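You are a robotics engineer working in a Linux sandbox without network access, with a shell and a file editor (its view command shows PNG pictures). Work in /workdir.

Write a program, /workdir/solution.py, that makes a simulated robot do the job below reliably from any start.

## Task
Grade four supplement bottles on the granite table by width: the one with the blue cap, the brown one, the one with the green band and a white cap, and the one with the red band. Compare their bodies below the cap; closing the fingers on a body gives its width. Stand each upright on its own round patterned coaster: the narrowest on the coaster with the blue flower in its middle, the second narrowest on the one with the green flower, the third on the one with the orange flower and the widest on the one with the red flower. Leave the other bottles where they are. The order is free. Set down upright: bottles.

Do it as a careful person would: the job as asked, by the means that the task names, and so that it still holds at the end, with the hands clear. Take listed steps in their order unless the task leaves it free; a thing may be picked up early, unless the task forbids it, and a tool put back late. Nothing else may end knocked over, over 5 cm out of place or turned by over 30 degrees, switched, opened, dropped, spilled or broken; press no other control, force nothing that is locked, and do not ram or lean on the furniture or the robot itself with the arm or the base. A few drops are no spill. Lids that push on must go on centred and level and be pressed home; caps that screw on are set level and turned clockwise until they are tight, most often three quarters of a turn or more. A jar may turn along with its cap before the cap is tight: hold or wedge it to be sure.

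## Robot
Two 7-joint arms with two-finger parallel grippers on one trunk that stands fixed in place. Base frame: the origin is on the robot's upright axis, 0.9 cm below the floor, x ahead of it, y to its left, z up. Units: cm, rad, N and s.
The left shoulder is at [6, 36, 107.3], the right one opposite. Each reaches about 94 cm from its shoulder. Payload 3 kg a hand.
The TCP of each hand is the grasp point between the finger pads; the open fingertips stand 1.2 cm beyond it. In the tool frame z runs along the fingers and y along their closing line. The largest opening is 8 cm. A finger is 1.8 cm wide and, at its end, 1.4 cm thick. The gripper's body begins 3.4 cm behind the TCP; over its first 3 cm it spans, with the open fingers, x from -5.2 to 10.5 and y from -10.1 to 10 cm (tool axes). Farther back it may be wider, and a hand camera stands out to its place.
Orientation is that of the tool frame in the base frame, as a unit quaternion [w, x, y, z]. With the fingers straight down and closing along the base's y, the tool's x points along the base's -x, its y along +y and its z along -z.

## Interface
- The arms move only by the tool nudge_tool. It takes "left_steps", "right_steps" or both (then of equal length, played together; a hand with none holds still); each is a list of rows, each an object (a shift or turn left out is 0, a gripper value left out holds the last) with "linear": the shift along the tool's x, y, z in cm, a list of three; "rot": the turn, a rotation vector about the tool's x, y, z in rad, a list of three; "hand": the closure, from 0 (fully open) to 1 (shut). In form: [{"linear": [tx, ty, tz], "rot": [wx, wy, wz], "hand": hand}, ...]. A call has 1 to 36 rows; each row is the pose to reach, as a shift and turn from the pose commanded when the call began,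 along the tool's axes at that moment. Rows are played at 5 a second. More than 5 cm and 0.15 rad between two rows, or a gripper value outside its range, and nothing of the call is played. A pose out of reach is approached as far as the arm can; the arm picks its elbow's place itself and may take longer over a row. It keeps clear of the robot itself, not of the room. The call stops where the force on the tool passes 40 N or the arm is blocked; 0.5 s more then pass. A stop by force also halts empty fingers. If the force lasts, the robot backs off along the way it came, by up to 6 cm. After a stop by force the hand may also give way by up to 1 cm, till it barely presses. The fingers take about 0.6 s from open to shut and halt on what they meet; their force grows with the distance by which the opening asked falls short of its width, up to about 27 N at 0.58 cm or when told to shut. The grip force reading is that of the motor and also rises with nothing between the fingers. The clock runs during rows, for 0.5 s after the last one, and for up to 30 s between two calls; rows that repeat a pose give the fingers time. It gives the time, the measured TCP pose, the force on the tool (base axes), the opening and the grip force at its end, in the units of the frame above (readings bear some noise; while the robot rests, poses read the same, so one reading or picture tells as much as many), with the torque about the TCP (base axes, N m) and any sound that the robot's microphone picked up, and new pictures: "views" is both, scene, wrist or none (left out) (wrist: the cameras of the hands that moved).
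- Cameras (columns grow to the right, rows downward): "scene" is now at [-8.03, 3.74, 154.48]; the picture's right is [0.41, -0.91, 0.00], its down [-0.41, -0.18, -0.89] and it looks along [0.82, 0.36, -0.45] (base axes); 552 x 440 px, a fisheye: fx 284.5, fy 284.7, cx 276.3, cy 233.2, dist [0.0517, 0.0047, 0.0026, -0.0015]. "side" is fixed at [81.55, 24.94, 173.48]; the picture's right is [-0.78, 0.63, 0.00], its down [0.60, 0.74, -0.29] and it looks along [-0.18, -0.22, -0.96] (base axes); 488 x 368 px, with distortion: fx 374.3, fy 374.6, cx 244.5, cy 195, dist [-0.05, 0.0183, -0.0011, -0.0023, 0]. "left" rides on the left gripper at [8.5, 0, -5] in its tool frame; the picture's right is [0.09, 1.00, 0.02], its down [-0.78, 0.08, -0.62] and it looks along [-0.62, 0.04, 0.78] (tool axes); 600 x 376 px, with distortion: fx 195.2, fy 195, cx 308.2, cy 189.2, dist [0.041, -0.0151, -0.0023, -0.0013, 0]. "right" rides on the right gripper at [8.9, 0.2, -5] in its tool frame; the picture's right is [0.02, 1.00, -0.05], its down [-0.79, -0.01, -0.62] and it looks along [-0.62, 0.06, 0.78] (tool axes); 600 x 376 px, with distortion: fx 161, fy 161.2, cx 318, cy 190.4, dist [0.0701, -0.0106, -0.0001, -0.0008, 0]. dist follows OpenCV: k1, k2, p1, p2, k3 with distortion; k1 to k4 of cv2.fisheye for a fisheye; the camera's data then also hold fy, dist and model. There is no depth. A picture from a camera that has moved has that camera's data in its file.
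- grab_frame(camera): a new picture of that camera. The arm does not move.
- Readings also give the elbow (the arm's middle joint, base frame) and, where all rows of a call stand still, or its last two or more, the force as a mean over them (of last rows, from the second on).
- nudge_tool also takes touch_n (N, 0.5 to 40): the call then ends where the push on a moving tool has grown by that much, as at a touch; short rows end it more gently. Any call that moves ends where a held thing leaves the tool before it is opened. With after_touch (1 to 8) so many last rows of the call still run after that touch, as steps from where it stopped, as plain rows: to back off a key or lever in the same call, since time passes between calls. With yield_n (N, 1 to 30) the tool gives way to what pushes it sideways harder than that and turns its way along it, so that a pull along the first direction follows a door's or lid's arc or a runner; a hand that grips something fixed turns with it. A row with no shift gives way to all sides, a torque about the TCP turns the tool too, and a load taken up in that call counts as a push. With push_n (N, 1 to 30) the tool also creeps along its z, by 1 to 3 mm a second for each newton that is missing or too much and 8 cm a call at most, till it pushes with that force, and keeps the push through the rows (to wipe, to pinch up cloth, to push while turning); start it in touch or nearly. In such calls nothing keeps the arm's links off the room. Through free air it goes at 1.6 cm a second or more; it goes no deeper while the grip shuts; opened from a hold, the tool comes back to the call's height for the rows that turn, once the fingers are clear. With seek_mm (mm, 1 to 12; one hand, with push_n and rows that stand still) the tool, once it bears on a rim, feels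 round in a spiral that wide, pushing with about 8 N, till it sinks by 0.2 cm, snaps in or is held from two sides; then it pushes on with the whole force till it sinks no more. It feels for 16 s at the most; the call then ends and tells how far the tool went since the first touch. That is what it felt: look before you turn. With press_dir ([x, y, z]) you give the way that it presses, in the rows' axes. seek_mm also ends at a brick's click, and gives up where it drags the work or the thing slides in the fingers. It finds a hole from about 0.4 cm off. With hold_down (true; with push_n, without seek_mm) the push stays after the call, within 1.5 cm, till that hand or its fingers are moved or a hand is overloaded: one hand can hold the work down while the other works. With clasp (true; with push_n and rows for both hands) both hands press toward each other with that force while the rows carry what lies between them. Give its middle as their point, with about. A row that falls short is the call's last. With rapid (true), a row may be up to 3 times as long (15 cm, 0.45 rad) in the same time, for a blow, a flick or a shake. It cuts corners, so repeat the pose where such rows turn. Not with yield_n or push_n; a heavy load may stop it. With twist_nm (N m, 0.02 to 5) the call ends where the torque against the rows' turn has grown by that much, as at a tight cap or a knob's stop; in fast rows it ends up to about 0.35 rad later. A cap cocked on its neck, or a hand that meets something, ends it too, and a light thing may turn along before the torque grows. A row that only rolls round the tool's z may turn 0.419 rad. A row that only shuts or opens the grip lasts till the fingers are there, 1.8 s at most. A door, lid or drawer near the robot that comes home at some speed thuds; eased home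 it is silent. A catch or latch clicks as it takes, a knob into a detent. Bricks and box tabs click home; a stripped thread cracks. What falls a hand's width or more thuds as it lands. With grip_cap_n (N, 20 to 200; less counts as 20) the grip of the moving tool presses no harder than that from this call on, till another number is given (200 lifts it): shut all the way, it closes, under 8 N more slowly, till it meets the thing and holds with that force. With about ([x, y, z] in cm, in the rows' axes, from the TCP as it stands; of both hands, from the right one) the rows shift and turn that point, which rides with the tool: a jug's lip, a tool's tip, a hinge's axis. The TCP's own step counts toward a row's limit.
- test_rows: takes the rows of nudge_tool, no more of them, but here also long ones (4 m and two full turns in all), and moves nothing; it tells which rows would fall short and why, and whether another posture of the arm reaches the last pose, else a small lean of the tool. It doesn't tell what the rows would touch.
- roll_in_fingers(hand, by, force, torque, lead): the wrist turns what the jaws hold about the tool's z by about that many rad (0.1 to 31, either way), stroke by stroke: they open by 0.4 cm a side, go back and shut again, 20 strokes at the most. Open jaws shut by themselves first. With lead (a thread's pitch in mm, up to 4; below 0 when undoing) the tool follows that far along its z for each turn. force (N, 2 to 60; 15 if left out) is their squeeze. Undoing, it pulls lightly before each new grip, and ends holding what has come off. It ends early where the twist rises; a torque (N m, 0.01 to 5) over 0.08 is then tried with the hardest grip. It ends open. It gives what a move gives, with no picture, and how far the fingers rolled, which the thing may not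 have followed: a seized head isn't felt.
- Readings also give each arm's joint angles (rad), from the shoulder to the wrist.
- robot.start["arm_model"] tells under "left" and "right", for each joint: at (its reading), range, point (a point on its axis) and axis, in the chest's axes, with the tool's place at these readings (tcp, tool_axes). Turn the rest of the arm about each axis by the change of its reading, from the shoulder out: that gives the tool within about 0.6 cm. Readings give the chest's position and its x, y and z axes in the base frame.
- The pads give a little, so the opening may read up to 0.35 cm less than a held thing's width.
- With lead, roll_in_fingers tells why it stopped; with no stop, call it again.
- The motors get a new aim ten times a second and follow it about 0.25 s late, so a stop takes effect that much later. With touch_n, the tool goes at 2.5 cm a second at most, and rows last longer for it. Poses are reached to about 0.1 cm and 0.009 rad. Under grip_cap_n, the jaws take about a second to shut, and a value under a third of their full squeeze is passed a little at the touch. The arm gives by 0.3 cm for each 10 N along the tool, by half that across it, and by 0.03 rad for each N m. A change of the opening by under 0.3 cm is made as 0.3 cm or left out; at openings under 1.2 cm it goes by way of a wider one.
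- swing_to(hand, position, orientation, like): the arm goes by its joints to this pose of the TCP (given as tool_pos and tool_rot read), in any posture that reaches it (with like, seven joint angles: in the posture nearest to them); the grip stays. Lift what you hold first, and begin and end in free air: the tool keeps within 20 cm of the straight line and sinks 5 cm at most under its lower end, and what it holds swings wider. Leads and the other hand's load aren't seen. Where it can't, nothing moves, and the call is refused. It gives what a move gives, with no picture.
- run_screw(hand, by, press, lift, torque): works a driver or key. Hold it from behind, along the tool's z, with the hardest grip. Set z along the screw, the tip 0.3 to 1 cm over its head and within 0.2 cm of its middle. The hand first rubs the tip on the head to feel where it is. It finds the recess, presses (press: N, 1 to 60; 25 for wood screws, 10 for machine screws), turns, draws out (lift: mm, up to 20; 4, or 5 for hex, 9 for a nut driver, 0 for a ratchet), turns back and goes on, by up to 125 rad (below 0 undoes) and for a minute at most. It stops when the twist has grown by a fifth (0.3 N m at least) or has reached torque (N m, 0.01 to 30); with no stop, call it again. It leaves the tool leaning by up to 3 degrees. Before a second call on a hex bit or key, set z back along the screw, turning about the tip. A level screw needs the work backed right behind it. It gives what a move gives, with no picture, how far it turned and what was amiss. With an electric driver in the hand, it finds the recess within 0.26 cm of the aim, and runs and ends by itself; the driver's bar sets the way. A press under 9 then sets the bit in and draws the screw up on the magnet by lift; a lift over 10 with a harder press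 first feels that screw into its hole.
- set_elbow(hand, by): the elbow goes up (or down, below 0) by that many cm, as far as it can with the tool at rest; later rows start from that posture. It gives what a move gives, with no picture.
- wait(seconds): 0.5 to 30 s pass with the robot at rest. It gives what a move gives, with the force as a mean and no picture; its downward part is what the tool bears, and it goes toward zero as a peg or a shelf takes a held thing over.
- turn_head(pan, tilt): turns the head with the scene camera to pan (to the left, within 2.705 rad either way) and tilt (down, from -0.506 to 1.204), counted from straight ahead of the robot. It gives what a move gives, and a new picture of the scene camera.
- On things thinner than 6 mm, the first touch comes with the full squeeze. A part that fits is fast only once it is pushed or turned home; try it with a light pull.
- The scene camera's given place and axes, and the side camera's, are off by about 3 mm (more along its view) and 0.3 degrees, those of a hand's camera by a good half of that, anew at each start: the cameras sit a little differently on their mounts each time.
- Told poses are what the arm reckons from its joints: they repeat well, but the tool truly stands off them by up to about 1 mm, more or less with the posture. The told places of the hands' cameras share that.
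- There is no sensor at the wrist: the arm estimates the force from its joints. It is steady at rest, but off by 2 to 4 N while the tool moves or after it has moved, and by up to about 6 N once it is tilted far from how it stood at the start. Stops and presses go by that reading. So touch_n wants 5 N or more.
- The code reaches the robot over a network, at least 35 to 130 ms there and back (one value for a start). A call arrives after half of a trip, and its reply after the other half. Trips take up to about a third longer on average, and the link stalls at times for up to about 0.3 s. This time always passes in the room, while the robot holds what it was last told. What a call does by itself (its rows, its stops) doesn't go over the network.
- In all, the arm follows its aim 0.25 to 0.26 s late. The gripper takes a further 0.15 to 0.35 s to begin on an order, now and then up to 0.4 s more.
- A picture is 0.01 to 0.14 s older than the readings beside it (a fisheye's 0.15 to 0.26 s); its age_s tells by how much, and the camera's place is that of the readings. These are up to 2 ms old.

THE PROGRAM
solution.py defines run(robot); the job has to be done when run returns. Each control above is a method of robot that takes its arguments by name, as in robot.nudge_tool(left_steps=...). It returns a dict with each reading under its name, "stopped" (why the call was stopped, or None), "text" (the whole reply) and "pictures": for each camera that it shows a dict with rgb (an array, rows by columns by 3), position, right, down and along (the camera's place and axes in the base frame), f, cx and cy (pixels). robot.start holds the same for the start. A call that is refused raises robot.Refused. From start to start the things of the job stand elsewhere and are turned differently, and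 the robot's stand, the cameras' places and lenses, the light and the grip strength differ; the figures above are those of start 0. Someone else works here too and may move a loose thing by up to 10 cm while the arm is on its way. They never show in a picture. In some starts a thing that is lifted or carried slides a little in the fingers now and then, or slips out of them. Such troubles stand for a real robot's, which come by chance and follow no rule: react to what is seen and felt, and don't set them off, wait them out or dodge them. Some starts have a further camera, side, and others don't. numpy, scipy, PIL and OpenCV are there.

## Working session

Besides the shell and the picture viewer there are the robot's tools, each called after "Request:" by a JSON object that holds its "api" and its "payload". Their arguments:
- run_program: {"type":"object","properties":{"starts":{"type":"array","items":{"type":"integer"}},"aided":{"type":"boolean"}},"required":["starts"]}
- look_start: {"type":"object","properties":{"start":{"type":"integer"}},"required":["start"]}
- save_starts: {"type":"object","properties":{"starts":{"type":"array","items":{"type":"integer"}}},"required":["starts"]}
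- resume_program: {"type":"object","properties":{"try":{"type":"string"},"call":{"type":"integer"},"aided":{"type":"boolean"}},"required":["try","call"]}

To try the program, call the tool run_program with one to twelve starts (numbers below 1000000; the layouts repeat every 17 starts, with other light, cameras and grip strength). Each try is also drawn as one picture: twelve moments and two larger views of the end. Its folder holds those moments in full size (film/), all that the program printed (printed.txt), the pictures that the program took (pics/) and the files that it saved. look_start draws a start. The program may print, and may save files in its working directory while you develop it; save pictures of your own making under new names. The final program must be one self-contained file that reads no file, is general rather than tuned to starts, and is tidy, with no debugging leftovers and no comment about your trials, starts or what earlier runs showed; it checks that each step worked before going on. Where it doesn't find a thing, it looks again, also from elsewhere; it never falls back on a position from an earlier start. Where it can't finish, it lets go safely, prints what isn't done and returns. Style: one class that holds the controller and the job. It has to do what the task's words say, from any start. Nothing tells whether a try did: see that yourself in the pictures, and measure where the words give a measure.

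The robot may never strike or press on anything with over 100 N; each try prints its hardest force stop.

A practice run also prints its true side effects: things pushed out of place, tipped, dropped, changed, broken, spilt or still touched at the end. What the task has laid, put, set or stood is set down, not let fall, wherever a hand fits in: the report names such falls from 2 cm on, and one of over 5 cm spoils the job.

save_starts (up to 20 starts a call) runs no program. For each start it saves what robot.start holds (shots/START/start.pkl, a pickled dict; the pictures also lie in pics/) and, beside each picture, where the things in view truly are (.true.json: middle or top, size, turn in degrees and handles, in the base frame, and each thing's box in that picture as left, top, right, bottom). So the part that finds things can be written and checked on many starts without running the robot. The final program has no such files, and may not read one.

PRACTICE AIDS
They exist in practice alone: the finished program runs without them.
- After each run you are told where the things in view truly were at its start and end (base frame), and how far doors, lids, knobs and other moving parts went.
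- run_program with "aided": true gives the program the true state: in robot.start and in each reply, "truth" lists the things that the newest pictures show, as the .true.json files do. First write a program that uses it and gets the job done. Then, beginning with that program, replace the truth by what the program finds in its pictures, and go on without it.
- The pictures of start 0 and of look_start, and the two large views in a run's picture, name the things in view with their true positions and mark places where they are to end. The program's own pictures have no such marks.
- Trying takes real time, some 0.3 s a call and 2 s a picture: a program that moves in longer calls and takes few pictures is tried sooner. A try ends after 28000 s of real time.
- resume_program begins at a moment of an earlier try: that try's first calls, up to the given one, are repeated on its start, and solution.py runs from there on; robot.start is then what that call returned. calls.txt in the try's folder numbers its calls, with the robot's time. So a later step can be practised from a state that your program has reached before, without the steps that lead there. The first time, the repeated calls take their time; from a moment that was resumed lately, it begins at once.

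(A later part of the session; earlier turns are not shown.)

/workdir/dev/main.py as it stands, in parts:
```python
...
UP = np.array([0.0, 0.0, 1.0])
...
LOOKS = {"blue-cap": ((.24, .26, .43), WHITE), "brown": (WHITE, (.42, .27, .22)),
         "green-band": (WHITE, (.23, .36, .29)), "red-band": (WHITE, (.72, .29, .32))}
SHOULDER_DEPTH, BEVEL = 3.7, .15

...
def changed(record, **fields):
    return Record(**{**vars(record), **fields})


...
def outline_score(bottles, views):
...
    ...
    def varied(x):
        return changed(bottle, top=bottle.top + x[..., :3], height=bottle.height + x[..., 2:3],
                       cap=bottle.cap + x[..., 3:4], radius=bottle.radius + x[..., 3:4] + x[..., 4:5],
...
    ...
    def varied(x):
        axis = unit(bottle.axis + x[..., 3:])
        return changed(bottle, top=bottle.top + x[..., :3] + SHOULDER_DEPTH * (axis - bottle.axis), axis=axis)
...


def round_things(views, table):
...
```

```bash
    return detail / np.sqrt(blur(detail ** 2, 5) + .018 ** 2) * seen, seen


def bare_granite(views, z):
    """For each cell, how well the views agree on speckles, as opposed to straight edges, at the height z."""
    detail, seen = stack(speckle(view, z) for view in views)
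    slopes = np.gradient(detail, axis=1) + 1j * np.gradient(detail, axis=2)
    pairs = np.maximum(seen.sum(0) * (seen.sum(0) - 1), 6)
    shared = (abs(slopes.sum(0)) ** 2 - (abs(slopes) ** 2).sum(0)) / pairs
    straight = (slopes.sum(0) ** 2 - (slopes ** 2).sum(0)) / pairs
    return blur(shared, 3) - np.hypot(blur(straight.real, 3), blur(straight.imag, 3))


def table_top(granite):
    """The convex outline of the largest stretch of granite, filled."""
    labels = ndimage.label(depth_inside(granite) > .6)[0]
    largest = np.uint8(labels == np.bincount(labels[labels > 0]).argmax())
    return cv2.fillConvexPoly(largest, cv2.convexHull(cv2.findNonZero(largest)), 1) > 0


def colour_cast(views, table, granite):
    colours, seen = stack(plan_view(view, table) for view in views)
    colours = colours[seen & granite & (colours.max(-1) < .98)] + .01
    return np.median(colours / grey(colours)[:, None], 0)


def summit(before, middle, after):
    return .5 * (before - after) / min(before - 2 * middle + after, -1e-6)


def parallaxes(views, z):
    """For patches of the table: how they shift between the views, and how that depends on calibrate's unknowns."""
    cell = .2
    detail, seen = stack(speckle(view, z, cell) for view in views)
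    for i, j in itertools.product(*(range(16, n - 16, 12) for n in seen.shape[1:])):
        spot = np.array([AREA[0] + i * cell, AREA[2] + j * cell, z])
        able = np.flatnonzero(seen[:, i - 15:i + 16, j - 15:j + 16].all((1, 2)))
        nearest = min(able, key=lambda k: np.linalg.norm(views[k].eye - spot), default=0)
        pattern = detail[nearest, i - 10:i + 11, j - 10:j + 11]
        rates, shifts = [], []
        for k in able if pattern.std() > .7 else ():
            fit = cv2.matchTemplate(detail[k, i - 15:i + 16, j - 15:j + 16], pattern, cv2.TM_CCOEFF_NORMED)
            a, b = np.unravel_index(fit.argmax(), fit.shape)
            if fit[a, b] > .7 and 0 < a < 10 and 0 < b < 10:
                shifts.append([a + summit(*fit[a - 1:a + 2, b]), b + summit(*fit[a, b - 1:b + 2])])
                tool, ray = views[k].tool, spot - views[k].eye
                flatten = np.c_[np.eye(2), -ray[:2] / ray[2]]
                rate = np.zeros((2, 13 + 6 * len(views)))
                rate[:, 12] = -flatten[:, 2]
                for first in (6 * HANDS.index(views[k].hand), 13 + 6 * k):
                    rate[:, first:first + 6] = flatten @ np.c_[tool, np.cross(tool.T, ray).T]
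                rates.append(rate)
        if len(rates) >= 4:
            yield np.concatenate(rates - np.mean(rates, 0)), cell * (np.mean(shifts, 0) - shifts).ravel()


def calibrate(views, z):
    """Refine the table's height and find each camera's error on its mount, so that all views agree on the table.

    The unknowns are six for each mount, the height, and six small ones for each view.
    """
    mounts = np.zeros((2, 6))
    prior = np.r_[([.2] * 3 + [.003] * 3) * 2, 5, ([.03] * 3 + [.0005] * 3) * len(views)] ** -2
    for _ in range(2):
        patches = list(parallaxes([remount(view, mounts[HANDS.index(view.hand)]) for view in views], z))
        x = np.zeros(len(prior))
        for spread in (.3, .1, .05, .03, .03):
            normal, pull = np.diag(prior), -prior * np.r_[mounts.ravel(), np.zeros(len(prior) - 12)]
            for rate, shift in patches:
                weight = (.05 * (1 + np.mean((rate @ x - shift) ** 2) / spread ** 2)) ** -2
                normal, pull = normal + weight * rate.T @ rate, pull + weight * rate.T @ shift
            x = np.linalg.solve(normal, pull)
        z, mounts = z + x[12], mounts + x[:12].reshape(2, 6)
    return z, dict(zip(HANDS, mounts))


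# ---------------------------------------------------------------- the bottles

def facing(bottles, eye):
    """A map from (depth under the top, radius, angle from the eye's side) to points; and the eye's depth and radius."""
    depth = ((bottles.top - eye) * bottles.axis).sum(-1, keepdims=True)
    out = eye - bottles.top + depth * bottles.axis + 1e-4
    frame = np.stack(np.broadcast_arrays(-bottles.axis, unit(out), np.cross(bottles.axis, unit(out))), -2)

    def place(down, radius, angle):
        local = np.stack(np.broadcast_arrays(down, radius * np.cos(angle), radius * np.sin(angle)), -1)
        return bottles.top[..., None, :] + local @ frame
    return place, depth, np.linalg.norm(out, axis=-1, keepdims=True)


def outline(bottles, view):
    """The outline of cap and body as lines in the picture, but for the shoulder."""
    place, eye_depth, eye_radius = facing(bottles, view.eye)
    lines, around = [], np.linspace(-1, 1, 17)
    for radius, upper, lower, count in ((bottles.cap, BEVEL, bottles.cap_depth, 4),
                                        (bottles.radius, SHOULDER_DEPTH, bottles.height - BEVEL, 11)):
        edge = np.arccos(np.clip(radius / eye_radius, 0, 1))
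        lines += [place(upper + (lower - upper) * np.linspace(0, 1, count), radius, side * edge) for side in (-1, 1)]
        for depth, face_shown in ((lower, eye_depth > lower), (upper, eye_depth < upper)):
            lines.append(place(depth, radius, np.where(face_shown, np.pi + (np.pi - edge) * around, edge * around)))
    return [project(view, line) for line in lines[:-1]]


def outline_score(bottles, views):
    """How well edges run along the outlines."""
    total, weight = 0, 0
    for view in views:
        lines = outline(bottles, view)
        steps = np.concatenate([np.diff(line, axis=-2) for line in lines], -2) @ np.complex64([1, 1j])
        edges = lookup(view.edges, np.concatenate([line[..., 1:, :] + line[..., :-1, :] for line in lines], -2) / 2)
        length = abs(steps) + 1e-6
        share, way = length / length.sum(-1, keepdims=True), (steps / length) ** 2
        total = total + ((edges[..., 0] * way.real + edges[..., 1] * way.imag) * share).sum(-1)
        weight = weight + (edges[..., 2] * share).sum(-1)
    return total / (weight + .1 * len(views))


def colour_points(bottles, view):
    place, angles = facing(bottles, view.eye)[0], np.linspace(-.8, .8, 4)
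    return np.stack([place(.6, .6 * bottles.cap, 3 * angles), place(2.8, .95 * bottles.radius, angles)], -2)


def colour_score(bottles, views):
    """How well the cap and the part below it show the colours that go with the bottle's name."""
    total, count = 0, 0
    for view in views:
        colours, seen = sample(view, colour_points(bottles, view))
        ratio = np.log((colours + .05) / (np.float32(LOOKS[bottles.name]) + .05))
        likeness = np.exp(-grey((ratio - .8 * grey(ratio)[..., None]) ** 2) / .13 ** 2)
        total, count = total + (likeness * seen).sum(-2), count + seen.sum(-2)
    return np.sqrt((total / (count + .4 * len(views))).prod(-1))


def match(bottles, views):
    return outline_score(bottles, views) * colour_score(bottles, views)


def climb(score, spread):
    """The offsets, of about this spread, that maximise the score (cross-entropy search)."""
    best, spread = np.zeros(len(spread)), np.array(spread, float)
    for draws in np.random.default_rng(0).normal(size=(10, 64, len(spread))):
        tried = best + draws * spread
        elite = tried[np.argsort(-score(tried))[:8]]
        best, spread = elite.mean(0), (spread + elite.std(0)) / 2
    return best


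def fit_shape(bottle, views):
    """Refine the place and sizes of a bottle that stands on the table; usual is how well it then matches."""
    def varied(x):
        return changed(bottle, top=bottle.top + x[..., :3], height=bottle.height + x[..., 2:3],
                       cap=bottle.cap + x[..., 3:4], radius=bottle.radius + x[..., 3:4] + x[..., 4:5],
                       cap_depth=bottle.cap_depth + x[..., 2:3] + x[..., 5:])
    found = pick(varied(climb(lambda x: outline_score(varied(x), views), [.15, .15, .2, .08, .1, .15])[None]), 0)
    return changed(found, usual=match(found, views))


def fit_pose(bottle, views, rise=0, turn=0):
    """Refine a known bottle's place, and by these spreads its level and axis; trust is about 1 for a true fit."""
    def varied(x):
        axis = unit(bottle.axis + x[..., 3:])
        return changed(bottle, top=bottle.top + x[..., :3] + SHOULDER_DEPTH * (axis - bottle.axis), axis=axis)
    found = varied(climb(lambda x: match(varied(x), views), [.25, .25, rise, turn, turn, turn]))
    return changed(found, trust=match(found, views) / bottle.usual)


def pick(bottles, index):
    """One bottle out of a batch."""
    return changed(bottles, **{key: field[index].squeeze()[()] for key, field in vars(bottles).items()
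                               if np.ndim(field) == 2})


def round_things(views, table):
    """Spots on the table over which the views agree on circles: the axes of whatever is round and upright."""
    offsets = np.mgrid[-13:14, -13:14]
    out = np.hypot(*offsets) + 1e-9
    rings = [(radius, np.exp(-((out - radius / CELL) / .8) ** 2)) for radius in np.arange(1.2, 2.7, .2)]
    rings = [offsets / out * ring / ring.sum() * radius ** .3 for radius, ring in rings]
    total = 0
    for height in np.arange(5, 13.6, .5):
        field, count = 0, 0
        for view in views:
            colours, seen = plan_view(view, table + height)
            light, seen = np.log(blur(grey(colours), .6) + .15), np.float32(shrink(seen, 2))
            slope = np.array([cv2.Sobel(light, -1, 0, 1), cv2.Sobel(light, -1, 1, 0)])
            field, count = field + slope * (seen / (np.hypot(*slope) + .35)), count + seen
        field /= count + 2
        total = total + np.max([abs(cv2.filter2D(field[0], -1, ring[0]) + cv2.filter2D(field[1], -1, ring[1]))
                                for ring in rings], 0) ** 3
    return [np.r_[GRID[cell], table] for cell in peaks(total, 2.5 / CELL, 14)]


def find_standing(views, table, known):
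    """For each name, the likeliest upright bottle, no two on one spot. Bottles already known keep their sizes."""
    height, cap = (a.reshape(-1, 1) for a in np.meshgrid(np.arange(6.5, 13, .25), np.arange(1.1, 2.5, .15)))
    level = np.arange(-.4, 1.5, .2)[:, None]
    shapes = [changed(known[name], top=(known[name].height + level) * UP, axis=UP) if name in known else
              Record(name=name, top=height * UP, axis=UP, height=height, cap=cap, radius=1.22 * cap, cap_depth=1.75)
              for name in LOOKS]
    guesses = [[changed(shape, top=shape.top + spot) for shape in shapes] for spot in round_things(views, table)]
    scores = np.array([[match(guess, views) for guess in row] for row in guesses])
    chosen = linear_sum_assignment(np.log(np.maximum(scores.max(2), .03)), maximize=True)
    return [pick(guesses[i][j], scores[i, j].argmax()) for i, j in zip(*chosen)]


def find_lying(bottle, views, table):
    """The likeliest poses of a known bottle on its side."""
    spots = GRID[::3, ::3].reshape(-1, 2)
    spots = spots[np.linalg.norm(spots - bottle.top[:2], axis=1) < 40]
    tops = np.repeat(np.c_[spots, np.full(len(spots), table + bottle.radius + .2)], len(YAWS[::2]), 0)
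    axes = np.tile(heading(YAWS[::2]), (len(spots), 1))
    for score, count in ((colour_score, 4000), (match, 8)):
        best = np.argsort(-score(changed(bottle, top=tops, axis=axes), views))[:count]
        tops, axes = tops[best], axes[best]
    return [fit_pose(changed(bottle, top=top, axis=axis), views, .3, .1) for top, axis in zip(tops, axes)]


def find_bottles(views, table, known):
    """The bottles that the views show, by name. Those already known may also lean or lie."""
    bottles = {}
    for guess in find_standing(views, table, known):
        if guess.name not in known:
            bottle = fit_shape(guess, views)
            if bottle.usual > .07:
                bottles[bottle.name] = bottle
            continue
        bottle, leaning = fit_pose(guess, views, .2), fit_pose(guess, views, .2, .1)
        if leaning.axis[2] < np.cos(.13) and leaning.trust > 1.1 * bottle.trust:
            bottle = leaning
        if bottle.trust < .6:
            bottle = max([bottle] + find_lying(known[guess.name], views, table), key=lambda found: found.trust)
        if bottle.trust > .45:
            bottles[bottle.name] = bottle
    return bottles


# ---------------------------------------------------------------- the coasters

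def find_wreaths(views, z, area, count):
    """The middles of the clearest wreaths of leaves at the height z."""
    cell = .15
    detail, seen = stack(speckle(view, z, cell, area) for view in views)
    detail = np.float32(detail.sum(0) / np.maximum(seen.sum(0), .3 * len(views)))
    offsets = cell * (np.arange(-32, 33)[:, None] + 1j * np.arange(-32, 33))
    rings = [np.exp(-((abs(offsets) - share * WREATH_RADIUS) / width) ** 2)
             for share, width in ((.8, .2), (1, .3), (1.16, .15), (1.3, .2))]
    face, leaves, gap, rim = (ring / ring.sum() for ring in rings)
    wave = leaves * np.exp(1j * WREATH_LEAVES * np.angle(offsets))
    real, imag, bands = (cv2.filter2D(detail, -1, part) for part in (wave.real, wave.imag, face - leaves + gap - rim))
    score = np.hypot(real, imag) * bands
    return [np.array([area[0] + i * cell, area[2] + j * cell, z])
            for i, j in peaks(score, 8 / cell, count) if score[i, j] > .12]


def flower_hue(middle, views):
    colours, seen = stack(sample(view, middle + .65 * heading(YAWS)) for view in views)
    colour = np.average(colours[seen], 0, np.ptp(colours[seen], axis=1) ** 2 + 1e-6)
    return cv2.cvtColor(np.float32([[colour]]), cv2.COLOR_RGB2HSV)[0, 0, 0]


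def find_coasters(views, table, known):
    """The middles of the coasters' tops by flower, if all are seen. Known ones are followed, as bottles hide flowers."""
    middles = find_wreaths(views, table + 1.1, AREA, len(FLOWERS))
    if len(middles) < len(FLOWERS):
        return {}
    if known:
        misfit = [[np.linalg.norm(middle - known[flower]) ** .5 for middle in middles] for flower in FLOWERS]
    else:
        hues = np.array([flower_hue(middle, views) for middle in middles])
        misfit = [-np.cos(np.radians(hues - hue)) for hue in FLOWERS.values()]
    return {flower: middles[k] for flower, k in zip(FLOWERS, linear_sum_assignment(misfit)[1])}


# ---------------------------------------------------------------- everything else on the table

def without(view, bottles):
    """The view with these bottles masked out."""
    image = view.image.copy()
    for bottle in bottles:
        wider = changed(bottle, top=bottle.top + .5 * bottle.axis, height=bottle.height + 1,
                        cap=bottle.radius + .3, radius=bottle.radius + .5)
        cv2.fillConvexPoly(image, cv2.convexHull(np.int32(np.concatenate(outline(wider, view)))), 0)
    return changed(view, image=image)


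def strangeness(colours, seen):
    """For each plan view, from 0 to 1, where it shows something else than the pale ground that most views show."""
    tones = np.log(colours + .1)
    for _ in range(2):
        ground = median(tones, seen)
        for tone, shown in zip(tones, seen):
            weight = shown * np.exp(-grey((tone - ground) ** 2) / .2 ** 2)
            tone -= blur((tone - ground) * weight[..., None], 25) / (blur(weight, 25)[..., None] + .01)
    ground = median(tones, seen)
    grain = grey(ground) - blur(grey(ground), 3)
    for tone, shown in zip(tones, seen):
        light = np.where(shown, grey(tone), grey(ground))
        kept = (blur((light - blur(light, 3)) * grain * shown, 2.5) + 3e-4) / (blur(grain ** 2 * shown, 2.5) + 3e-4)
        change = np.sqrt(grey(blur((tone - ground) * shown[..., None], 1.2) ** 2))
        yield np.clip(2.5 * np.max([change / .16, np.ptp(tone, axis=-1) / .4, 1.5 - 2 * kept], 0) - .75, 0, 1) * shown


def clutter_heights(views, table, ground, empty):
    """For each cell that is not known to be empty, the height of what hides the ground in nearly all views."""
    colours, seen = stack(plan_view(view, table) for view in views)
    seen &= ground
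    votes = np.float32(np.stack([list(strangeness(colours, seen)), seen], -1))
    heights, evidence = np.arange(1, 22, .5), []
    for height in heights:
        total = 0
        for view, vote in zip(views, votes):
            share = height / (view.eye[2] - table)
            i, j = share * (view.eye[:2] - GRID[0, 0]) / CELL
            total = total + cv2.warpAffine(vote, np.array([[1 - share, 0, j], [0, 1 - share, i]]), GRID.shape[1::-1])
        evidence.append(blur((total[..., 0] - .68 * total[..., 1]) / (total[..., 1] + 1), 1.5) + .01)
    evidence = np.cumsum(evidence, 0)
    taken = (evidence.max(0) > .6) & ~empty
    cores = depth_inside(depth_inside(~taken) < .8) > 2.1
    return heights[evidence.argmax(0)] * (depth_inside(~cores) < 1.6)


class Grader:
    """The controller of both arms, and the job."""

    def __init__(self, robot):
        self.robot, self.state = robot, robot.start
        chest, axes = np.array(self.state["chest position"]), np.array(self.state["chest axes"])
        models = {hand: self.state["arm_model"][hand] for hand in HANDS}
        self.arms = {hand: Record(points=chest + model["point"] @ axes, axes=unit(model["axis"] @ axes),
                                  tcp=chest + model["tcp"] @ axes, tool=(model["tool_axes"] @ axes).T,
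                                  at=np.array(model["at"]), range=np.array(model["range"]))
                     for hand, model in models.items()}
        self.hand_points = np.concatenate([box_points(*box) for box in HAND_BOXES])
        self.table = self.casts = self.mounts = None
        self.top_depth = self.granite_depth = self.clutter = None
        self.bottles, self.coasters = {}, {}
        self.gaps = {name: [] for name in LOOKS}
        self.doubted = []

    # ------------------------------------------------------------ moving

    def call(self, control, **arguments):
        self.state = getattr(self.robot, control)(**arguments)

    def pose(self, hand):
        return tool_pose(self.state, hand)

    def gap(self, hand):
        return self.state[hand + "_finger_gap"]

    def is_at(self, hand, pos, rot):
        now, axes = self.pose(hand)
        return np.linalg.norm(now - pos) < .5 and Rotation.from_matrix(axes.T @ rot).magnitude() < .04

    def move(self, goals, pace=3.0, **options):
        """Take hands straight to their poses, about pace cm a row; tell whether they got there."""
        legs = {}
        for hand, (pos, rot) in goals.items():
            now, axes = self.pose(hand)
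            legs[hand] = axes.T @ (pos - now), Rotation.from_matrix(axes.T @ rot).as_rotvec()
        count = max(max(np.linalg.norm(shift) / pace, np.linalg.norm(turn) / .11) for shift, turn in legs.values())
        shares = np.linspace(0, 1, min(int(count), 35) + 2)[1:]
        rows = {hand + "_steps": [{"linear": (shift * s).tolist(), "rot": (turn * s).tolist()} for s in shares]
                for hand, (shift, turn) in legs.items()}
        self.call("nudge_tool", **rows, **options)
        return all(self.is_at(hand, *goal) for hand, goal in goals.items())

    def swing(self, hand, pos, rot):
        """Take a hand through free air to this pose, in the posture that the plans count on."""
        x, y, z, w = Rotation.from_matrix(rot).as_quat().tolist()
        like = inverse(self.arms[hand], pos[None], rot[None]).q[0]
        try:
            self.call("swing_to", hand=hand, position=pos.tolist(), orientation=[w, x, y, z], like=like.tolist())
        except self.robot.Refused:
            return False
        return self.is_at(hand, pos, rot)

    def grip(self, hand, closure, force=200):
        self.call("nudge_tool", **{hand + "_steps": [{"hand": float(closure)}] * 2}, grip_cap_n=force)
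        return self.gap(hand)

    def above(self, hand, pos, rot):
        """The pose over this one at travel height, or as high as the arm reaches."""
        line = np.linspace(pos, [*pos[:2], self.table + TRAVEL_HEIGHT], 12)
        ok = inverse(self.arms[hand], line, np.tile(rot, (len(line), 1, 1))).ok
        return (line[ok] if ok.any() else line)[-1], rot

    def rise(self, hand):
        pos, rot = self.pose(hand)
        if self.table is not None and pos[2] < self.table + TRAVEL_HEIGHT - 1:
            self.move({hand: self.above(hand, pos, rot)})

    def outward(self, hand, x, y, tilt, roll=0):
        """A pose just under shoulder height, tilted away from the shoulder; roll takes the camera round the outside."""
        shoulder = self.arms[hand].points[0]
        rot = tool_axes(np.arctan2(y - shoulder[1], x - shoulder[0]), tilt)
        spin = Rotation.from_rotvec(-np.sign(shoulder[1]) * roll * UP).as_matrix()
        return np.array([x, y, shoulder[2] - 2.5]), rot @ spin

    def park(self, hand):
        goal = self.outward(hand, 58, 55 if hand == "left" else -55, .2)
        if not self.is_at(hand, *goal):
            self.rise(hand)
            self.swing(hand, *goal)

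    # ------------------------------------------------------------ looking

    def snap(self, hand):
        return make_view(self.robot.grab_frame(camera=hand)["pictures"][hand], hand, self.state)

    def corrected(self, view):
        return develop(remount(view, self.mounts[view.hand]), self.casts[view.hand])

    def survey(self, ahead, left):
        """Pictures from both hands along the survey's round, shifted by so much."""
        views = []
        for x, *sides, tilt, roll in SURVEY:
            goals = {hand: self.outward(hand, x + ahead, y + left, tilt, roll) for hand, y in zip(HANDS, sides)}
            if not views or not self.move(goals):
                for hand in sorted(HANDS, key=lambda hand: abs(self.pose(hand)[0][1])):
                    self.rise(hand)
                    self.swing(hand, *goals[hand])
            views += [self.snap(hand) for hand in HANDS]
        return views

    def find_table(self, views):
        """Find the table's height, and by its granite the errors of the cameras."""
        level = max(np.arange(70, 83, .4), key=lambda z: bare_granite(views[-8:], z).mean())
        self.table, self.mounts = calibrate(views, level)
        granite = bare_granite(views, self.table) > .03
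        self.casts = {hand: colour_cast([view for view in views if view.hand == hand], self.table, granite)
                      for hand in HANDS}

    def map_table(self, views):
        """Map the table's edge, its bare granite, and the distance to all that stands on it but the four bottles."""
        granite = bare_granite(views, self.table)
        self.granite_depth, self.top_depth = depth_inside(granite > .03), depth_inside(table_top(granite > .03))
        coaster = np.min([np.linalg.norm(GRID - middle[:2], axis=-1) for middle in self.coasters.values()], 0)
        floor = np.dstack([GRID, np.full(granite.shape, self.table + 2)])
        bottle = np.min([bottle_distance(bottle, floor) for bottle in self.bottles.values()], 0)
        heights = clutter_heights([without(view, self.bottles.values()) for view in views], self.table,
                                  ground=(self.top_depth > 0) & (coaster > 5.5),
                                  empty=(self.top_depth < 2) | (coaster < 4.8) | (bottle < 1) | (granite > .06))
        self.clutter = 2 * depth_inside(np.arange(0, 36, 2 * CELL) >= heights[::2, ::2, None])

    def look_over(self):
        """Find the bottles, the coasters and what is in the way, looking from other places if one is missed."""
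        for shift in SURVEY_SHIFTS:
            views = self.survey(*shift)
            if not self.bottles:
                self.find_table(views)
            views = [self.corrected(view) for view in views]
            bottles = find_bottles(views, self.table, self.bottles)
            coasters = find_coasters(views, self.table, self.coasters)
            missing = [f"the {name} bottle" for name in LOOKS if name not in bottles] + ["a coaster"] * (not coasters)
            if not missing:
                self.bottles, self.coasters = bottles, coasters
                return self.map_table(views)
        raise RuntimeError("cannot find " + " or ".join(missing))

    def believes(self, place, glimpsed):
        """A place that one picture fails to bear out is doubted, unless a survey since such a doubt has upheld it."""
        if glimpsed or any(np.linalg.norm(place - doubted) < .4 for doubted in self.doubted):
            return True
        self.doubted.append(place)
        return False

    def sees_bottle(self, hand, bottle):
        found = fit_pose(bottle, [self.corrected(self.snap(hand))])
        return self.believes(bottle.top, found.trust > .4 and np.linalg.norm(found.top - bottle.top) < .7)

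    def sees_coaster(self, hand, middle):
        x, y, z = middle
        found = find_wreaths([self.corrected(self.snap(hand))], z, (x - 7.5, x + 7.5, y - 7.5, y + 7.5), 1)
        return self.believes(middle, any(np.linalg.norm(wreath - middle) < 1 for wreath in found))

    # ------------------------------------------------------------ planning

    def read_map(self, field, points, cell):
        index = (points - [*GRID[0, 0], self.table])[..., :field.ndim] / cell
        return ndimage.map_coordinates(field, np.moveaxis(index, -1, 0), order=0, mode="nearest")

    def room_at(self, points, bottles):
        return np.min([self.read_map(self.clutter, points, 2 * CELL)] + [bottle_distance(b, points) for b in bottles], 0)

    def postures(self, hand, pos, rot):
        """A batch of poses with their joint angles and, for those within reach, points all over hand and wrist."""
        arm = inverse(self.arms[hand], pos, rot)
        body = np.concatenate([pos[:, None] + self.hand_points @ rot.transpose(0, 2, 1), arm.links], 1)
        body = np.float32(body[arm.ok])
        radii = np.r_[np.zeros(len(self.hand_points)), np.full(arm.links.shape[1], LINK_RADIUS)]
        room = (np.minimum(self.room_at(body, []), body[..., 2] - self.table + .5) - radii).min(1)
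        return Record(pos=pos, rot=rot, q=arm.q, ok=arm.ok, body=body, radii=radii, room=room, bottle_room={})

    def clearance(self, poses, bottles):
        """The room around hand and wrist in each of these postures; below 0 where out of reach."""
        for bottle in bottles:
            if tuple(bottle.top) not in poses.bottle_room:
                poses.bottle_room[tuple(bottle.top)] = (bottle_distance(bottle, poses.body) - poses.radii).min(1)
        room = np.full(len(poses.ok), -1.0)
        room[poses.ok] = np.min([poses.room] + [poses.bottle_room[tuple(bottle.top)] for bottle in bottles], 0)
        return room

    def grasps(self, hand, bottle):
        """Postures that reach over the cap to the body, for each tilt and each side."""
        tilt, yaw = (a.ravel() for a in np.meshgrid(TILTS, YAWS, indexing="ij"))
        rot = lean(bottle).as_matrix() @ tool_axes(yaw, tilt)
        behind = GRASP_DEPTH - bottle.cap * abs(np.sin(tilt))
        depth = np.minimum((behind + .8) / np.cos(tilt), 4)
        beyond = np.maximum(depth * np.cos(tilt) - behind, .4)
        return self.postures(hand, bottle.top - np.outer(depth, bottle.axis) - beyond[:, None] * rot[..., 2], rot)

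    def effort(self, grasps, bottles):
        """The cost of each grasp, by tilt and side: for little room, a stretched arm and an awkward wrist."""
        room, q = self.clearance(grasps, bottles), grasps.q
        cost = (3 * np.maximum(0, 1 - room / 2.5) ** 2 + 8 * np.maximum(0, 1 - room) + .3 * np.exp(-room / 4)
                + 3 * np.maximum(0, .9 - q[:, 3]) + 2 * np.maximum(0, .3 - q[:, 5])
                + .3 * q[:, 4] ** 2 + .03 * abs(q[:, 6] + 2.8))
        return np.where(room > .3, cost, np.inf).reshape(len(TILTS), -1) + (.5 * abs(TILTS) + .1 * (TILTS < 0))[:, None]

    def best_step(self, bottle, to, others, grasps):
        """The cheapest way to grip the bottle and to let go of it as to (which may be the bottle itself)."""
        best = Record(cost=np.inf, hand="")
        if to is not bottle and self.room_at(bottle_points(to), others).min() < .5:
            return best
        way = np.linspace(bottle.top, to.top, 12) - SHOULDER_DEPTH * UP
        detour = sum(np.maximum(0, 1 - bottle_distance(other, way) / 8).mean() for other in others)
        for hand in HANDS:
            take, put = grasps(hand, bottle), grasps(hand, to)
            roll = abs(take.q[:, 6].reshape(len(TILTS), -1, 1) - put.q[:, 6].reshape(len(TILTS), 1, -1))
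            cost = self.effort(take, others)[:, :, None] + self.effort(put, others)[:, None] + .1 * roll + 2 * detour
            if cost.min() < best.cost:
                tilt, a, b = np.unravel_index(cost.argmin(), cost.shape)
                a, b = tilt * len(YAWS) + a, tilt * len(YAWS) + b
                best = Record(cost=cost.min(), hand=hand, bottle=bottle, to=to,
                              take=(take.pos[a], take.rot[a]), put=(put.pos[b], put.rot[b]))
        return best

    def free_spots(self):
        """A few places on bare granite, in reach of both arms, where a bottle can wait."""
        points = np.dstack([GRID, np.full(GRID.shape[:2], self.table)])
        room = np.min([self.room_at(points + UP, self.bottles.values()), self.top_depth - 2, self.granite_depth + 2], 0)
        far = np.max([np.linalg.norm(GRID - arm.points[0, :2], axis=-1) for arm in self.arms.values()], 0)
        score = (np.minimum(room, 8) - .4 * np.maximum(0, far - 78)) * (room > 4.5)
        return [points[cell] for cell in peaks(score, 9 / CELL, 2) if score[cell] > 0]

    def next_step(self, unsure, goals):
        """The first step of the cheapest plan that gauges the unsure bottles or else takes bottles to their goals.

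        The search runs over layouts: each bottle is where it is now, on a free spot, or at its goal.
        """
        spots, cache = self.free_spots(), {}
        sites = {name: [bottle] + [changed(bottle, top=foot + bottle.height * UP, axis=UP)
                                   for foot in spots + ([goals[name]] if name in goals else [])]
                 for name, bottle in self.bottles.items()}

        def grasps(hand, bottle):
            if (hand, id(bottle)) not in cache:
                cache[hand, id(bottle)] = self.grasps(hand, bottle)
            return cache[hand, id(bottle)]

        def step_to(layout, name, site):
            others = [sites[other][k] for other, k in layout.items() if other != name]
            return self.best_step(sites[name][layout[name]], sites[name][site], others, grasps)

        order = itertools.count()
        queue, visited = [(0, next(order), dict.fromkeys(sites, 0), None)], []
        while queue and queue[0][0] < np.inf:
            cost, _, layout, first = heapq.heappop(queue)
            if layout is None or not unsure and all(layout[name] > len(spots) for name in goals):
                return first
            if layout in visited:
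                continue
            visited.append(layout)
            if unsure:
                steps = sorted((step_to(layout, name, layout[name]) for name in unsure), key=lambda s: (s.hand, s.cost))
                heapq.heappush(queue, (cost + sum(s.cost for s in steps) / 2, next(order), None, first or steps[0]))
            for name, now in layout.items():
                for site in range(1, len(sites[name])):
                    if site != now and now <= len(spots):
                        step = step_to(layout, name, site)
                        heapq.heappush(queue, (cost + step.cost + 3, next(order), {**layout, name: site}, first or step))
        raise RuntimeError("no hand can get at the bottles that are left")

    def route(self, step):
        """The poses that carry the bottle to over its place, upright, low and clear; and its foot's height then."""
        (start, rot), (end, last) = step.take, step.put
        others = [bottle for bottle in self.bottles.values() if bottle is not step.bottle]
        shares = np.linspace(0, 1, 25)
        righting = Rotation.from_rotvec(np.outer(shares ** 2, -lean(step.bottle).as_rotvec()))
        turn = (Rotation.from_matrix(last @ rot.T) * lean(step.bottle)).as_rotvec()[2]
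        ways = [(Rotation.from_rotvec(np.outer(shares * angle, UP)) * righting).as_matrix() @ rot
                for angle in (turn, turn - np.copysign(2 * np.pi, turn))]
        line = np.linspace(start, end, len(shares))
        rots = min(ways, key=lambda way: abs(np.diff(inverse(self.arms[step.hand], line, way).q[:, 6])).max())
        load = (bottle_points(step.bottle) - start) @ rot @ rots.transpose(0, 2, 1)
        line[:, 2] = self.table - load[..., 2].min(1)
        across = unit(np.cross(UP, end - start) + [1e-6, 0, 0])
        paths = np.array([line + np.outer(np.interp(shares, [0, .25, .75, 1], [0, *bends, 0]), across)
                          for bends in itertools.product(range(-16, 17, 4), repeat=2)])
        length = np.linalg.norm(np.diff(paths, axis=1), axis=2).sum(1)
        brink = np.maximum(0, 5 - self.read_map(self.top_depth, paths, CELL)).mean(1)
        best, least = None, np.inf
        for height in CARRY_HEIGHTS:
            if least < 6 * height:
                break
            lifted = paths + height * UP
            poses = self.postures(step.hand, np.concatenate(lifted), np.tile(rots, (len(paths), 1, 1)))
            room = np.minimum(self.clearance(poses, others).reshape(len(paths), -1),
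                              self.room_at(lifted[:, :, None] + load, others).min(2))
            cost = (6 * height + length - length.min() + 30 * brink + np.where(room.min(1) > .3, 0, np.inf)
                    + 25 * np.maximum(0, 2.2 - room.min(1)) ** 2 + 10 * np.maximum(0, 3 - room).mean(1))
            if cost.min() < least:
                best, least = Record(poses=list(zip(lifted[cost.argmin()], rots))[::6], height=height), cost.min()
        if best is None:
            raise RuntimeError(f"there is no clear way to carry the {step.bottle.name} bottle")
        return best

    # ------------------------------------------------------------ handling

    def approach(self, step):
        """Lower the open hand around the bottle, seeing on the way that it is still there."""
        hand, (pos, rot) = step.hand, step.take
        self.park(HANDS[hand == "left"])
        self.rise(hand)
        if not self.swing(hand, *self.above(hand, pos, rot)):
            self.park(hand)
            if not self.swing(hand, *self.above(hand, pos, rot)):
                return False
        hover = max(self.table + 15 - pos[2], 8)
        return (self.move({hand: (pos + hover * UP, rot)}) and self.sees_bottle(hand, step.bottle)
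                and self.feel_down(hand, pos + 5.5 * UP, rot, .5) and self.sees_bottle(hand, step.bottle)
                and self.feel_down(hand, pos, rot, .5))

    def feel_down(self, hand, pos, rot, pace):
        """Go down to this pose and tell whether the way was free. A touch that is not met again was a false one."""
        while True:
            before = self.pose(hand)[0][2]
            if self.move({hand: (pos, rot)}, pace, touch_n=TOUCH_FORCE):
                return True
            if before - self.pose(hand)[0][2] < .5:
                return False

    def set_down(self, hand, drop):
        """Lower what the hand holds till it bears, which should be after about this drop."""
        pos, rot = self.pose(hand)
        if drop < 5 or self.feel_down(hand, pos - (drop - 3) * UP, rot, .5):
            if self.feel_down(hand, pos - (drop + .4) * UP, rot, .15) and not self.state["stopped"]:
                self.feel_down(hand, pos - (drop + 2) * UP, rot, .15)

    def carry(self, step, route):
        """Carry the gripped bottle and set it down; tell whether that was at its place."""
        hand, foot = step.hand, step.to.top - step.to.height * UP
        body, sag = self.grip(hand, 1), 0

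        def follow(poses):
            nonlocal sag
            for pos, rot in poses:
                arrived = self.move({hand: (pos + sag * UP, rot)}, 1.5)
                if arrived and not sag and step.bottle.cap < self.gap(hand) < body - .3:
                    sag = 2  # it has slid and hangs lower, by its cap
                    arrived = self.move({hand: (pos + sag * UP, rot)}, 1.5)
                if not arrived or self.gap(hand) < step.bottle.cap:
                    return False
            return True

        there = follow(route.poses)
        if there and foot[2] > self.table + .5 and not self.sees_coaster(hand, foot):
            there = False
            follow(route.poses[-2::-1])
        if self.gap(hand) > step.bottle.cap:
            self.set_down(hand, route.height + sag - (foot[2] - self.table if there else 0))
        return there and self.gap(hand) > step.bottle.cap

    def perform(self, step):
        """Grip the bottle, gauge it, move it if it is to be moved, and let go; tell whether all went as planned."""
        hand, bottle = step.hand, step.bottle
        route = None if step.to is bottle else self.route(step)
        if not self.approach(step):
            return False
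        gap = self.grip(hand, 1, GAUGE_FORCE)
        done = 2 * bottle.cap + .1 < gap < 2 * bottle.radius + .6 and (route is None or self.carry(step, route))
        self.grip(hand, 0)
        pos, rot = self.pose(hand)
        self.move({hand: (pos + 9 * UP, rot)}, 1.5)
        if not (done and self.sees_bottle(hand, step.to)):
            return False
        self.bottles[bottle.name] = step.to
        self.gaps[bottle.name].append(gap)
        return True

    # ------------------------------------------------------------ the job

    def width(self, name):
        return np.median(self.gaps[name])

    def unsure(self):
        """The bottles that have not been gauged, or too seldom to tell them from one of nearly their width."""
        return [name for name in LOOKS if not self.gaps[name]] or [
            name for name in LOOKS if len(self.gaps[name]) < 3
            and any(abs(self.width(name) - self.width(other)) < .08 for other in LOOKS if other != name)]

    def goals(self):
        """The coaster of each bottle that does not stand on its own yet."""
        goals = {name: self.coasters[flower] for name, flower in zip(sorted(LOOKS, key=self.width), FLOWERS)}
        return {name: middle for name, middle in goals.items()
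                if np.linalg.norm(self.bottles[name].top - self.bottles[name].height * UP - middle) > 1.3}

    def grade(self):
        surveyed = as_planned = False
        for _ in range(40):
            if not as_planned:
                self.look_over()
            unsure, surveyed = self.unsure(), not as_planned
            goals = {} if unsure else self.goals()
            if surveyed and not (unsure or goals):
                return
            as_planned = bool(unsure or goals) and self.perform(self.next_step(unsure, goals))
        raise RuntimeError("too many steps went wrong")

    def let_go(self):
        """Set down whatever is held, and take both hands clear."""
        for hand in HANDS:
            if 1 < self.gap(hand) < 7:
                self.set_down(hand, self.pose(hand)[0][2] - self.table - 4)
            self.grip(hand, 0)
            self.rise(hand)

    def work(self):
        try:
            self.grade()
        except (RuntimeError, self.robot.Refused) as trouble:
            left = LOOKS if self.unsure() else self.goals() or LOOKS
            print(f"Not done: {trouble}. Bottles not seen on their coasters: {', '.join(left)}.")
            self.let_go()
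        else:
            for name, flower in zip(sorted(LOOKS, key=self.width), FLOWERS):
                print(f"The {name} bottle, {self.width(name):.2f} cm in the fingers, stands on the {flower} flower.")


def run(robot):
    Grader(robot).work()
E
wc -l main.py; awk 'length>120{print FILENAME": "FNR" "length}' main.py
cat > logged.py <<'E'
import sys; sys.path.insert(0,'/workdir/dev')
import main
from main import *
import pickle,time
NAMES={'zinc bottle':'blue-cap','fish oil bottle':'brown','magnesium bottle':'green-band','biotin bottle':'red-band'}
KEY={v:k for k,v in NAMES.items()}
np.set_printoptions(suppress=True,linewidth=200,precision=2)
class Logged(Grader):
    """Same behaviour as Grader; the truth is only written to the log."""
    def __init__(s,robot):
        super().__init__(robot); s.shots=[]; s.T={}; s.tag='start'; s.n=0; s.f=open('log.txt','w'); s.note(robot.start); s.t0=time.time()
    def log(s,*a): print(s.n,'t%.0f'%s.state['t'],*a,file=s.f,flush=True)
    def note(s,r):
        for t in r.get('truth') or []:
            k=t['name']
            if k=='tile coaster':
                ks=[q for q in s.T if q[0]=='coaster']
                d=[np.linalg.norm(np.subtract(s.T[q]['centre'],t['centre'])) for q in ks]
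                k=ks[np.argmin(d)] if ks and (min(d)<4 or len(ks)==4) else ('coaster',len(ks))
            if 'placemat' in k or 'napkin' in k or 'glass' in k: continue
            if k in s.T and np.linalg.norm(np.subtract(s.T[k]['centre'],t['centre']))>.6 and not(s.tag.startswith('carry') and NAMES.get(k)==s.tag.split(':')[1]):
                s.log('MOVED',s.tag,k,s.T[k]['centre'],t['centre'],t['tilt'])
            s.T[k]=t
    def call(s,c,**k):
        s.n+=1
        try: super().call(c,**k)
        except s.robot.Refused as e: s.log('REFUSED',c,e); raise
        s.note(s.state)
        if s.state['stopped'] and 'as much as was asked' not in s.state['stopped']: s.log('STOP',s.tag,s.state['stopped'])
    def move(s,g,*a,**k):
        ok=super().move(g,*a,**k)
        if not ok or s.state['stopped']:
            for h in g: s.log('  touch' if s.state['stopped'] else 'SHORT',s.tag,h,s.pose(h)[0]-g[h][0],s.state[h+'_contact_force'],s.gap(h),'' if s.state['stopped'] else s.state[h+'_joint angles'])
        return ok
    def snap(s,h):
        r=s.robot.grab_frame(camera=h); s.n+=1; s.note(r); p=r['pictures'][h]
        s.shots.append(dict(p,cam=h,tag=s.tag,truth=list(s.T.values()),state={k:v for k,v in s.state.items() if k not in('pictures','truth','text')}))
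        s.last=make_view(p,h,s.state); return s.last
    def survey(s,*a): s.tag='survey'; s.log('survey',a); return super().survey(*a)
    def look_over(s):
        super().look_over(); o=[]
        for n,b in sorted(s.bottles.items()):
            t=s.T.get(KEY[n]); e=b.top if t is None else b.top-[*t['centre'][:2],t['foot_top_z'][1]] if t['tilt']<3 else b.top-b.axis*b.height/2-t['centre']
            o.append('%s %s %.2f%s'%(n[:3],e,getattr(b,'trust',b.usual),'' if b.axis[2]==1 else ' AXIS%s'%b.axis))
        s.log('  z %.2f'%s.table,' '.join(o))
    def sees_bottle(s,h,b):
        ok=super().sees_bottle(h,b); f=fit_pose(b,[s.corrected(s.last)]); s.seen.append('%.2f/%.1f'%(f.trust,np.linalg.norm(f.top-b.top))); return ok
    def sees_coaster(s,h,m):
        ok=super().sees_coaster(h,m); s.seen.append('coaster' if ok else 'NOCOASTER'); return ok
    def grip(s,h,c,*a):
        g=super().grip(h,c,*a)
        if c: s.seen.append('g%.2f'%g)
        return g
    def route(s,st):
        r=super().route(st); s.seen.append('h%g'%r.height); return r
    def carry(s,st,r):
        s.tag='carry:'+st.bottle.name; ok=super().carry(st,r); s.seen.append('down%s g%.2f'%(s.pose(st.hand)[0]-st.put[0],s.gap(st.hand))); return ok
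    def perform(s,st):
        s.tag='go:'+st.bottle.name; s.seen=[]; ok=super().perform(st)
        s.log('ok  ' if ok else 'FAIL',st.bottle.name[:3],st.hand[0],'tilt%.2f c%.1f'%(np.arccos(min(1,-st.take[1][:,2]@st.bottle.axis)),st.cost),'gauge' if st.to is st.bottle else 'to%s'%st.to.top[:2].round(),*s.seen)
        return ok
    def save(s):
        pickle.dump(s.shots,open('shots.pkl','wb')); pickle.dump({k:v for k,v in vars(s).items() if k in('table','casts','mounts','bottles','coasters')},open('world.pkl','wb')); s.log('real',round(time.time()-s.t0))
E
cat > ../solution.py <<'E'
import sys; sys.path.insert(0,'/workdir/dev')
from logged import *
def run(robot):
    g=Logged(robot)
    try: g.work()
    finally: g.save()
E
cat > t6.py <<'E'
from logged import *
sh=[x for x in pickle.load(open('/workdir/runs/006_start10/shots.pkl','rb')) if x['tag']=='survey']
G=Grader(Record(start=pickle.load(open('/workdir/shots/10/start.pkl','rb'))))
G.survey=lambda *a:[make_view(x,x['cam'],x['state']) for x in sh[:12]]
import cProfile
cProfile.run('G.look_over()','p.prof')
import pstats; pstats.Stats('p.prof').sort_stats('cumtime').print_stats('main.py',12)
print(G.table,G.casts); [print(b) for b in G.bottles.values()]; print(G.coasters); print([(t['name'],t['centre'],t['foot_top_z']) for t in sh[0]['truth'] if t['name'] in NAMES])
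for _ in range(12):
    u=G.unsure(); g={} if u else G.goals()
    if not(u or g): break
    t0=time.time(); st=G.next_step(u,g); r=None if st.to is st.bottle else G.route(st).height
    print(st.bottle.name,st.hand,st.cost,r,time.time()-t0); G.bottles[st.bottle.name]=st.to; G.gaps[st.bottle.name].append(2.4*st.bottle.cap)
E
python t6.py
```

```text
995 main.py
main.py: 515 121
main.py: 737 121
main.py: 835 121
Mon Jan  4 18:14:24 2027    p.prof

         2793576 function calls (2793574 primitive calls) in 11.690 seconds

   Ordered by: cumulative time
   List reduced from 316 to 64 due to restriction <'main.py'>
   List reduced from 64 to 12 due to restriction <12>

   ncalls  tottime  percall  cumtime  percall filename:lineno(function)
        1    0.000    0.000   11.690   11.690 /workdir/dev/main.py:699(look_over)
        1    0.002    0.002    4.825    4.825 /workdir/dev/main.py:679(find_table)
        1    0.000    0.000    4.813    4.813 /workdir/dev/main.py:471(find_bottles)
        1    0.001    0.001    4.286    4.286 /workdir/dev/main.py:446(find_standing)
        1    0.068    0.068    3.044    3.044 /workdir/dev/main.py:310(calibrate)
      912    0.234    0.000    2.947    0.003 /workdir/dev/main.py:284(parallaxes)
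        1    0.192    0.192    2.273    2.273 /workdir/dev/main.py:426(round_things)
      100    0.226    0.002    2.112    0.021 /workdir/dev/main.py:357(outline_score)
       60    0.001    0.000    2.047    0.034 /workdir/dev/main.py:387(match)
       35    0.145    0.004    1.688    0.048 /workdir/dev/main.py:257(bare_granite)
     1248    0.135    0.000    1.649    0.001 /workdir/dev/main.py:344(outline)
        1    0.007    0.007    1.570    1.570 /workdir/dev/main.py:687(map_table)


75.84681097850915 {'left': array([1.05, 1.01, 0.94], dtype=float32), 'right': array([1.11, 0.99, 0.9 ], dtype=float32)}
namespace(name='blue-cap', top=array([ 74.58, -14.74,  87.55]), axis=array([0., 0., 1.]), height=np.float64(11.699798640071926), cap=np.float64(2.0556156939778427), radius=np.float64(2.5765248375302505), cap_depth=np.float64(2.1368386913767914), usual=np.float64(0.2610008229996444))
namespace(name='brown', top=array([83.31, -1.13, 85.45]), axis=array([0., 0., 1.]), height=np.float64(9.606511620317304), cap=np.float64(1.8994765253959511), radius=np.float64(2.1006014845067296), cap_depth=np.float64(1.971677755180868), usual=np.float64(0.2377102049180295))
namespace(name='green-band', top=array([65.31,  8.31, 85.33]), axis=array([0., 0., 1.]), height=np.float64(9.479435210128528), cap=np.float64(1.949488450568175), radius=np.float64(2.179925519923207), cap_depth=np.float64(2.021824287797273), usual=np.float64(0.21120248370422173))
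namespace(name='red-band', top=array([59.71, -1.79, 83.97]), axis=array([0., 0., 1.]), height=np.float64(8.126325191520527), cap=np.float64(1.292796113968184), radius=np.float64(1.6041718375978586), cap_depth=np.float64(1.9036025774131142), usual=np.float64(0.08971219662404484))
{'blue': array([67.15, 21.75, 76.95]), 'green': array([78.25, 18.9 , 76.95]), 'orange': array([ 68.95, -24.15,  76.95]), 'red': array([ 79.75, -21.9 ,  76.95])}
[('biotin bottle', [59.8, -1.8, 79.9], [75.9, 83.9]), ('fish oil bottle', [83.3, -1.1, 80.7], [75.9, 85.4]), ('magnesium bottle', [65.4, 8.3, 80.6], [75.9, 85.3]), ('zinc bottle', [74.6, -14.6, 81.9], [76.3, 87.5])]
blue-cap right 0.10522309449879799 None 0.8427128791809082
green-band right 0.15118573106591024 None 0.791569709777832
red-band right 0.270706273568383 None 0.8046858310699463
brown right 1.0762968856536337 None 0.8211886882781982
blue-cap right 0.09509307984632244 3.7 3.139702796936035
green-band right 0.46208459409777813 3.7 2.1090810298919678
red-band left 0.18724297354752478 3.7 1.7408709526062012
brown left 2.0825410767593526 3.7 1.5632226467132568
```

```bash
cd /workdir/dev; python - <<'E'
s=open('main.py').read()
s=s.replace('''        return changed(bottle, top=bottle.top + x[..., :3], height=bottle.height + x[..., 2:3],
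                       cap=bottle.cap + x[..., 3:4], radius=bottle.radius + x[..., 3:4] + x[..., 4:5],
                       cap_depth=bottle.cap_depth + x[..., 2:3] + x[..., 5:])
    found = pick(varied(climb(lambda x: outline_score(varied(x), views), [.15, .15, .2, .08, .1, .15])[None]), 0)''','''        cap, rise = bottle.cap + x[:, 3:4], x[:, 2:3]
        return changed(bottle, top=bottle.top + x[:, :3], height=bottle.height + rise, cap=cap,
                       radius=BODY_TO_CAP * cap, cap_depth=bottle.cap_depth + rise + x[:, 4:])
    found = pick(varied(climb(lambda x: outline_score(varied(x), views), [.15, .15, .2, .08, .15])[None]), 0)''')
s=s.replace("SHOULDER_DEPTH, BEVEL = 3.7, .15","BODY_TO_CAP, SHOULDER_DEPTH, BEVEL = 1.22, 3.7, .15")
s=s.replace('''    shapes = [changed(known[name], top=(known[name].height + level) * UP, axis=UP) if name in known else
              Record(name=name, top=height * UP, axis=UP, height=height, cap=cap, radius=1.22 * cap, cap_depth=1.75)
              for name in LOOKS]
    guesses = [[changed(shape, top=shape.top + spot) for shape in shapes] for spot in round_things(views, table)]''','''    shapes = [changed(known[name], top=(known[name].height + level) * UP) if name in known else
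              Record(name=name, top=height * UP, height=height, cap=cap, radius=BODY_TO_CAP * cap, cap_depth=1.9)
              for name in LOOKS]
    guesses = [[changed(shape, top=spot + shape.top, axis=UP) for shape in shapes]
               for spot in round_things(views, table)]''')
open('main.py','w').write(s)
E
python t6.py | tail -14
```

```text
namespace(name='blue-cap', top=array([ 74.58, -14.75,  87.52]), height=np.float64(11.671734181123126), cap=np.float64(2.0774959238051025), radius=np.float64(2.534545027042225), cap_depth=np.float64(2.0866633325249953), axis=array([0., 0., 1.]), usual=np.float64(0.2597203454256238))
namespace(name='brown', top=array([83.33, -1.15, 85.51]), height=np.float64(9.666380943746724), cap=np.float64(1.8521134265497896), radius=np.float64(2.259578380390743), cap_depth=np.float64(2.098764584127202), axis=array([0., 0., 1.]), usual=np.float64(0.22192190169022694))
namespace(name='green-band', top=array([65.3 ,  8.32, 85.38]), height=np.float64(9.536512205081499), cap=np.float64(1.9009089106128019), radius=np.float64(2.3191088709476184), cap_depth=np.float64(2.1612404505315594), axis=array([0., 0., 1.]), usual=np.float64(0.2134105277821134))
namespace(name='red-band', top=array([59.69, -1.78, 83.96]), height=np.float64(8.11456243761176), cap=np.float64(1.2772539192692873), radius=np.float64(1.5582497815085306), cap_depth=np.float64(1.9685319600734192), axis=array([0., 0., 1.]), usual=np.float64(0.09253614415198273))
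{'blue': array([67.15, 21.75, 76.95]), 'green': array([78.25, 18.9 , 76.95]), 'orange': array([ 68.95, -24.15,  76.95]), 'red': array([ 79.75, -21.9 ,  76.95])}
[('biotin bottle', [59.8, -1.8, 79.9], [75.9, 83.9]), ('fish oil bottle', [83.3, -1.1, 80.7], [75.9, 85.4]), ('magnesium bottle', [65.4, 8.3, 80.6], [75.9, 85.3]), ('zinc bottle', [74.6, -14.6, 81.9], [76.3, 87.5])]
blue-cap right 0.10443645303699475 None 0.8841655254364014
green-band right 0.1497360230748841 None 0.8076562881469727
red-band right 0.27156720568200565 None 0.8097255229949951
brown right 1.0736862368900058 None 0.7885029315948486
blue-cap right 0.09493618579195803 3.7 3.321582794189453
green-band right 0.4524041795463061 3.7 2.219481945037842
red-band left 0.18778883340887925 3.7 1.909468650817871
brown left 2.0894664709222246 3.7 1.644627571105957
```

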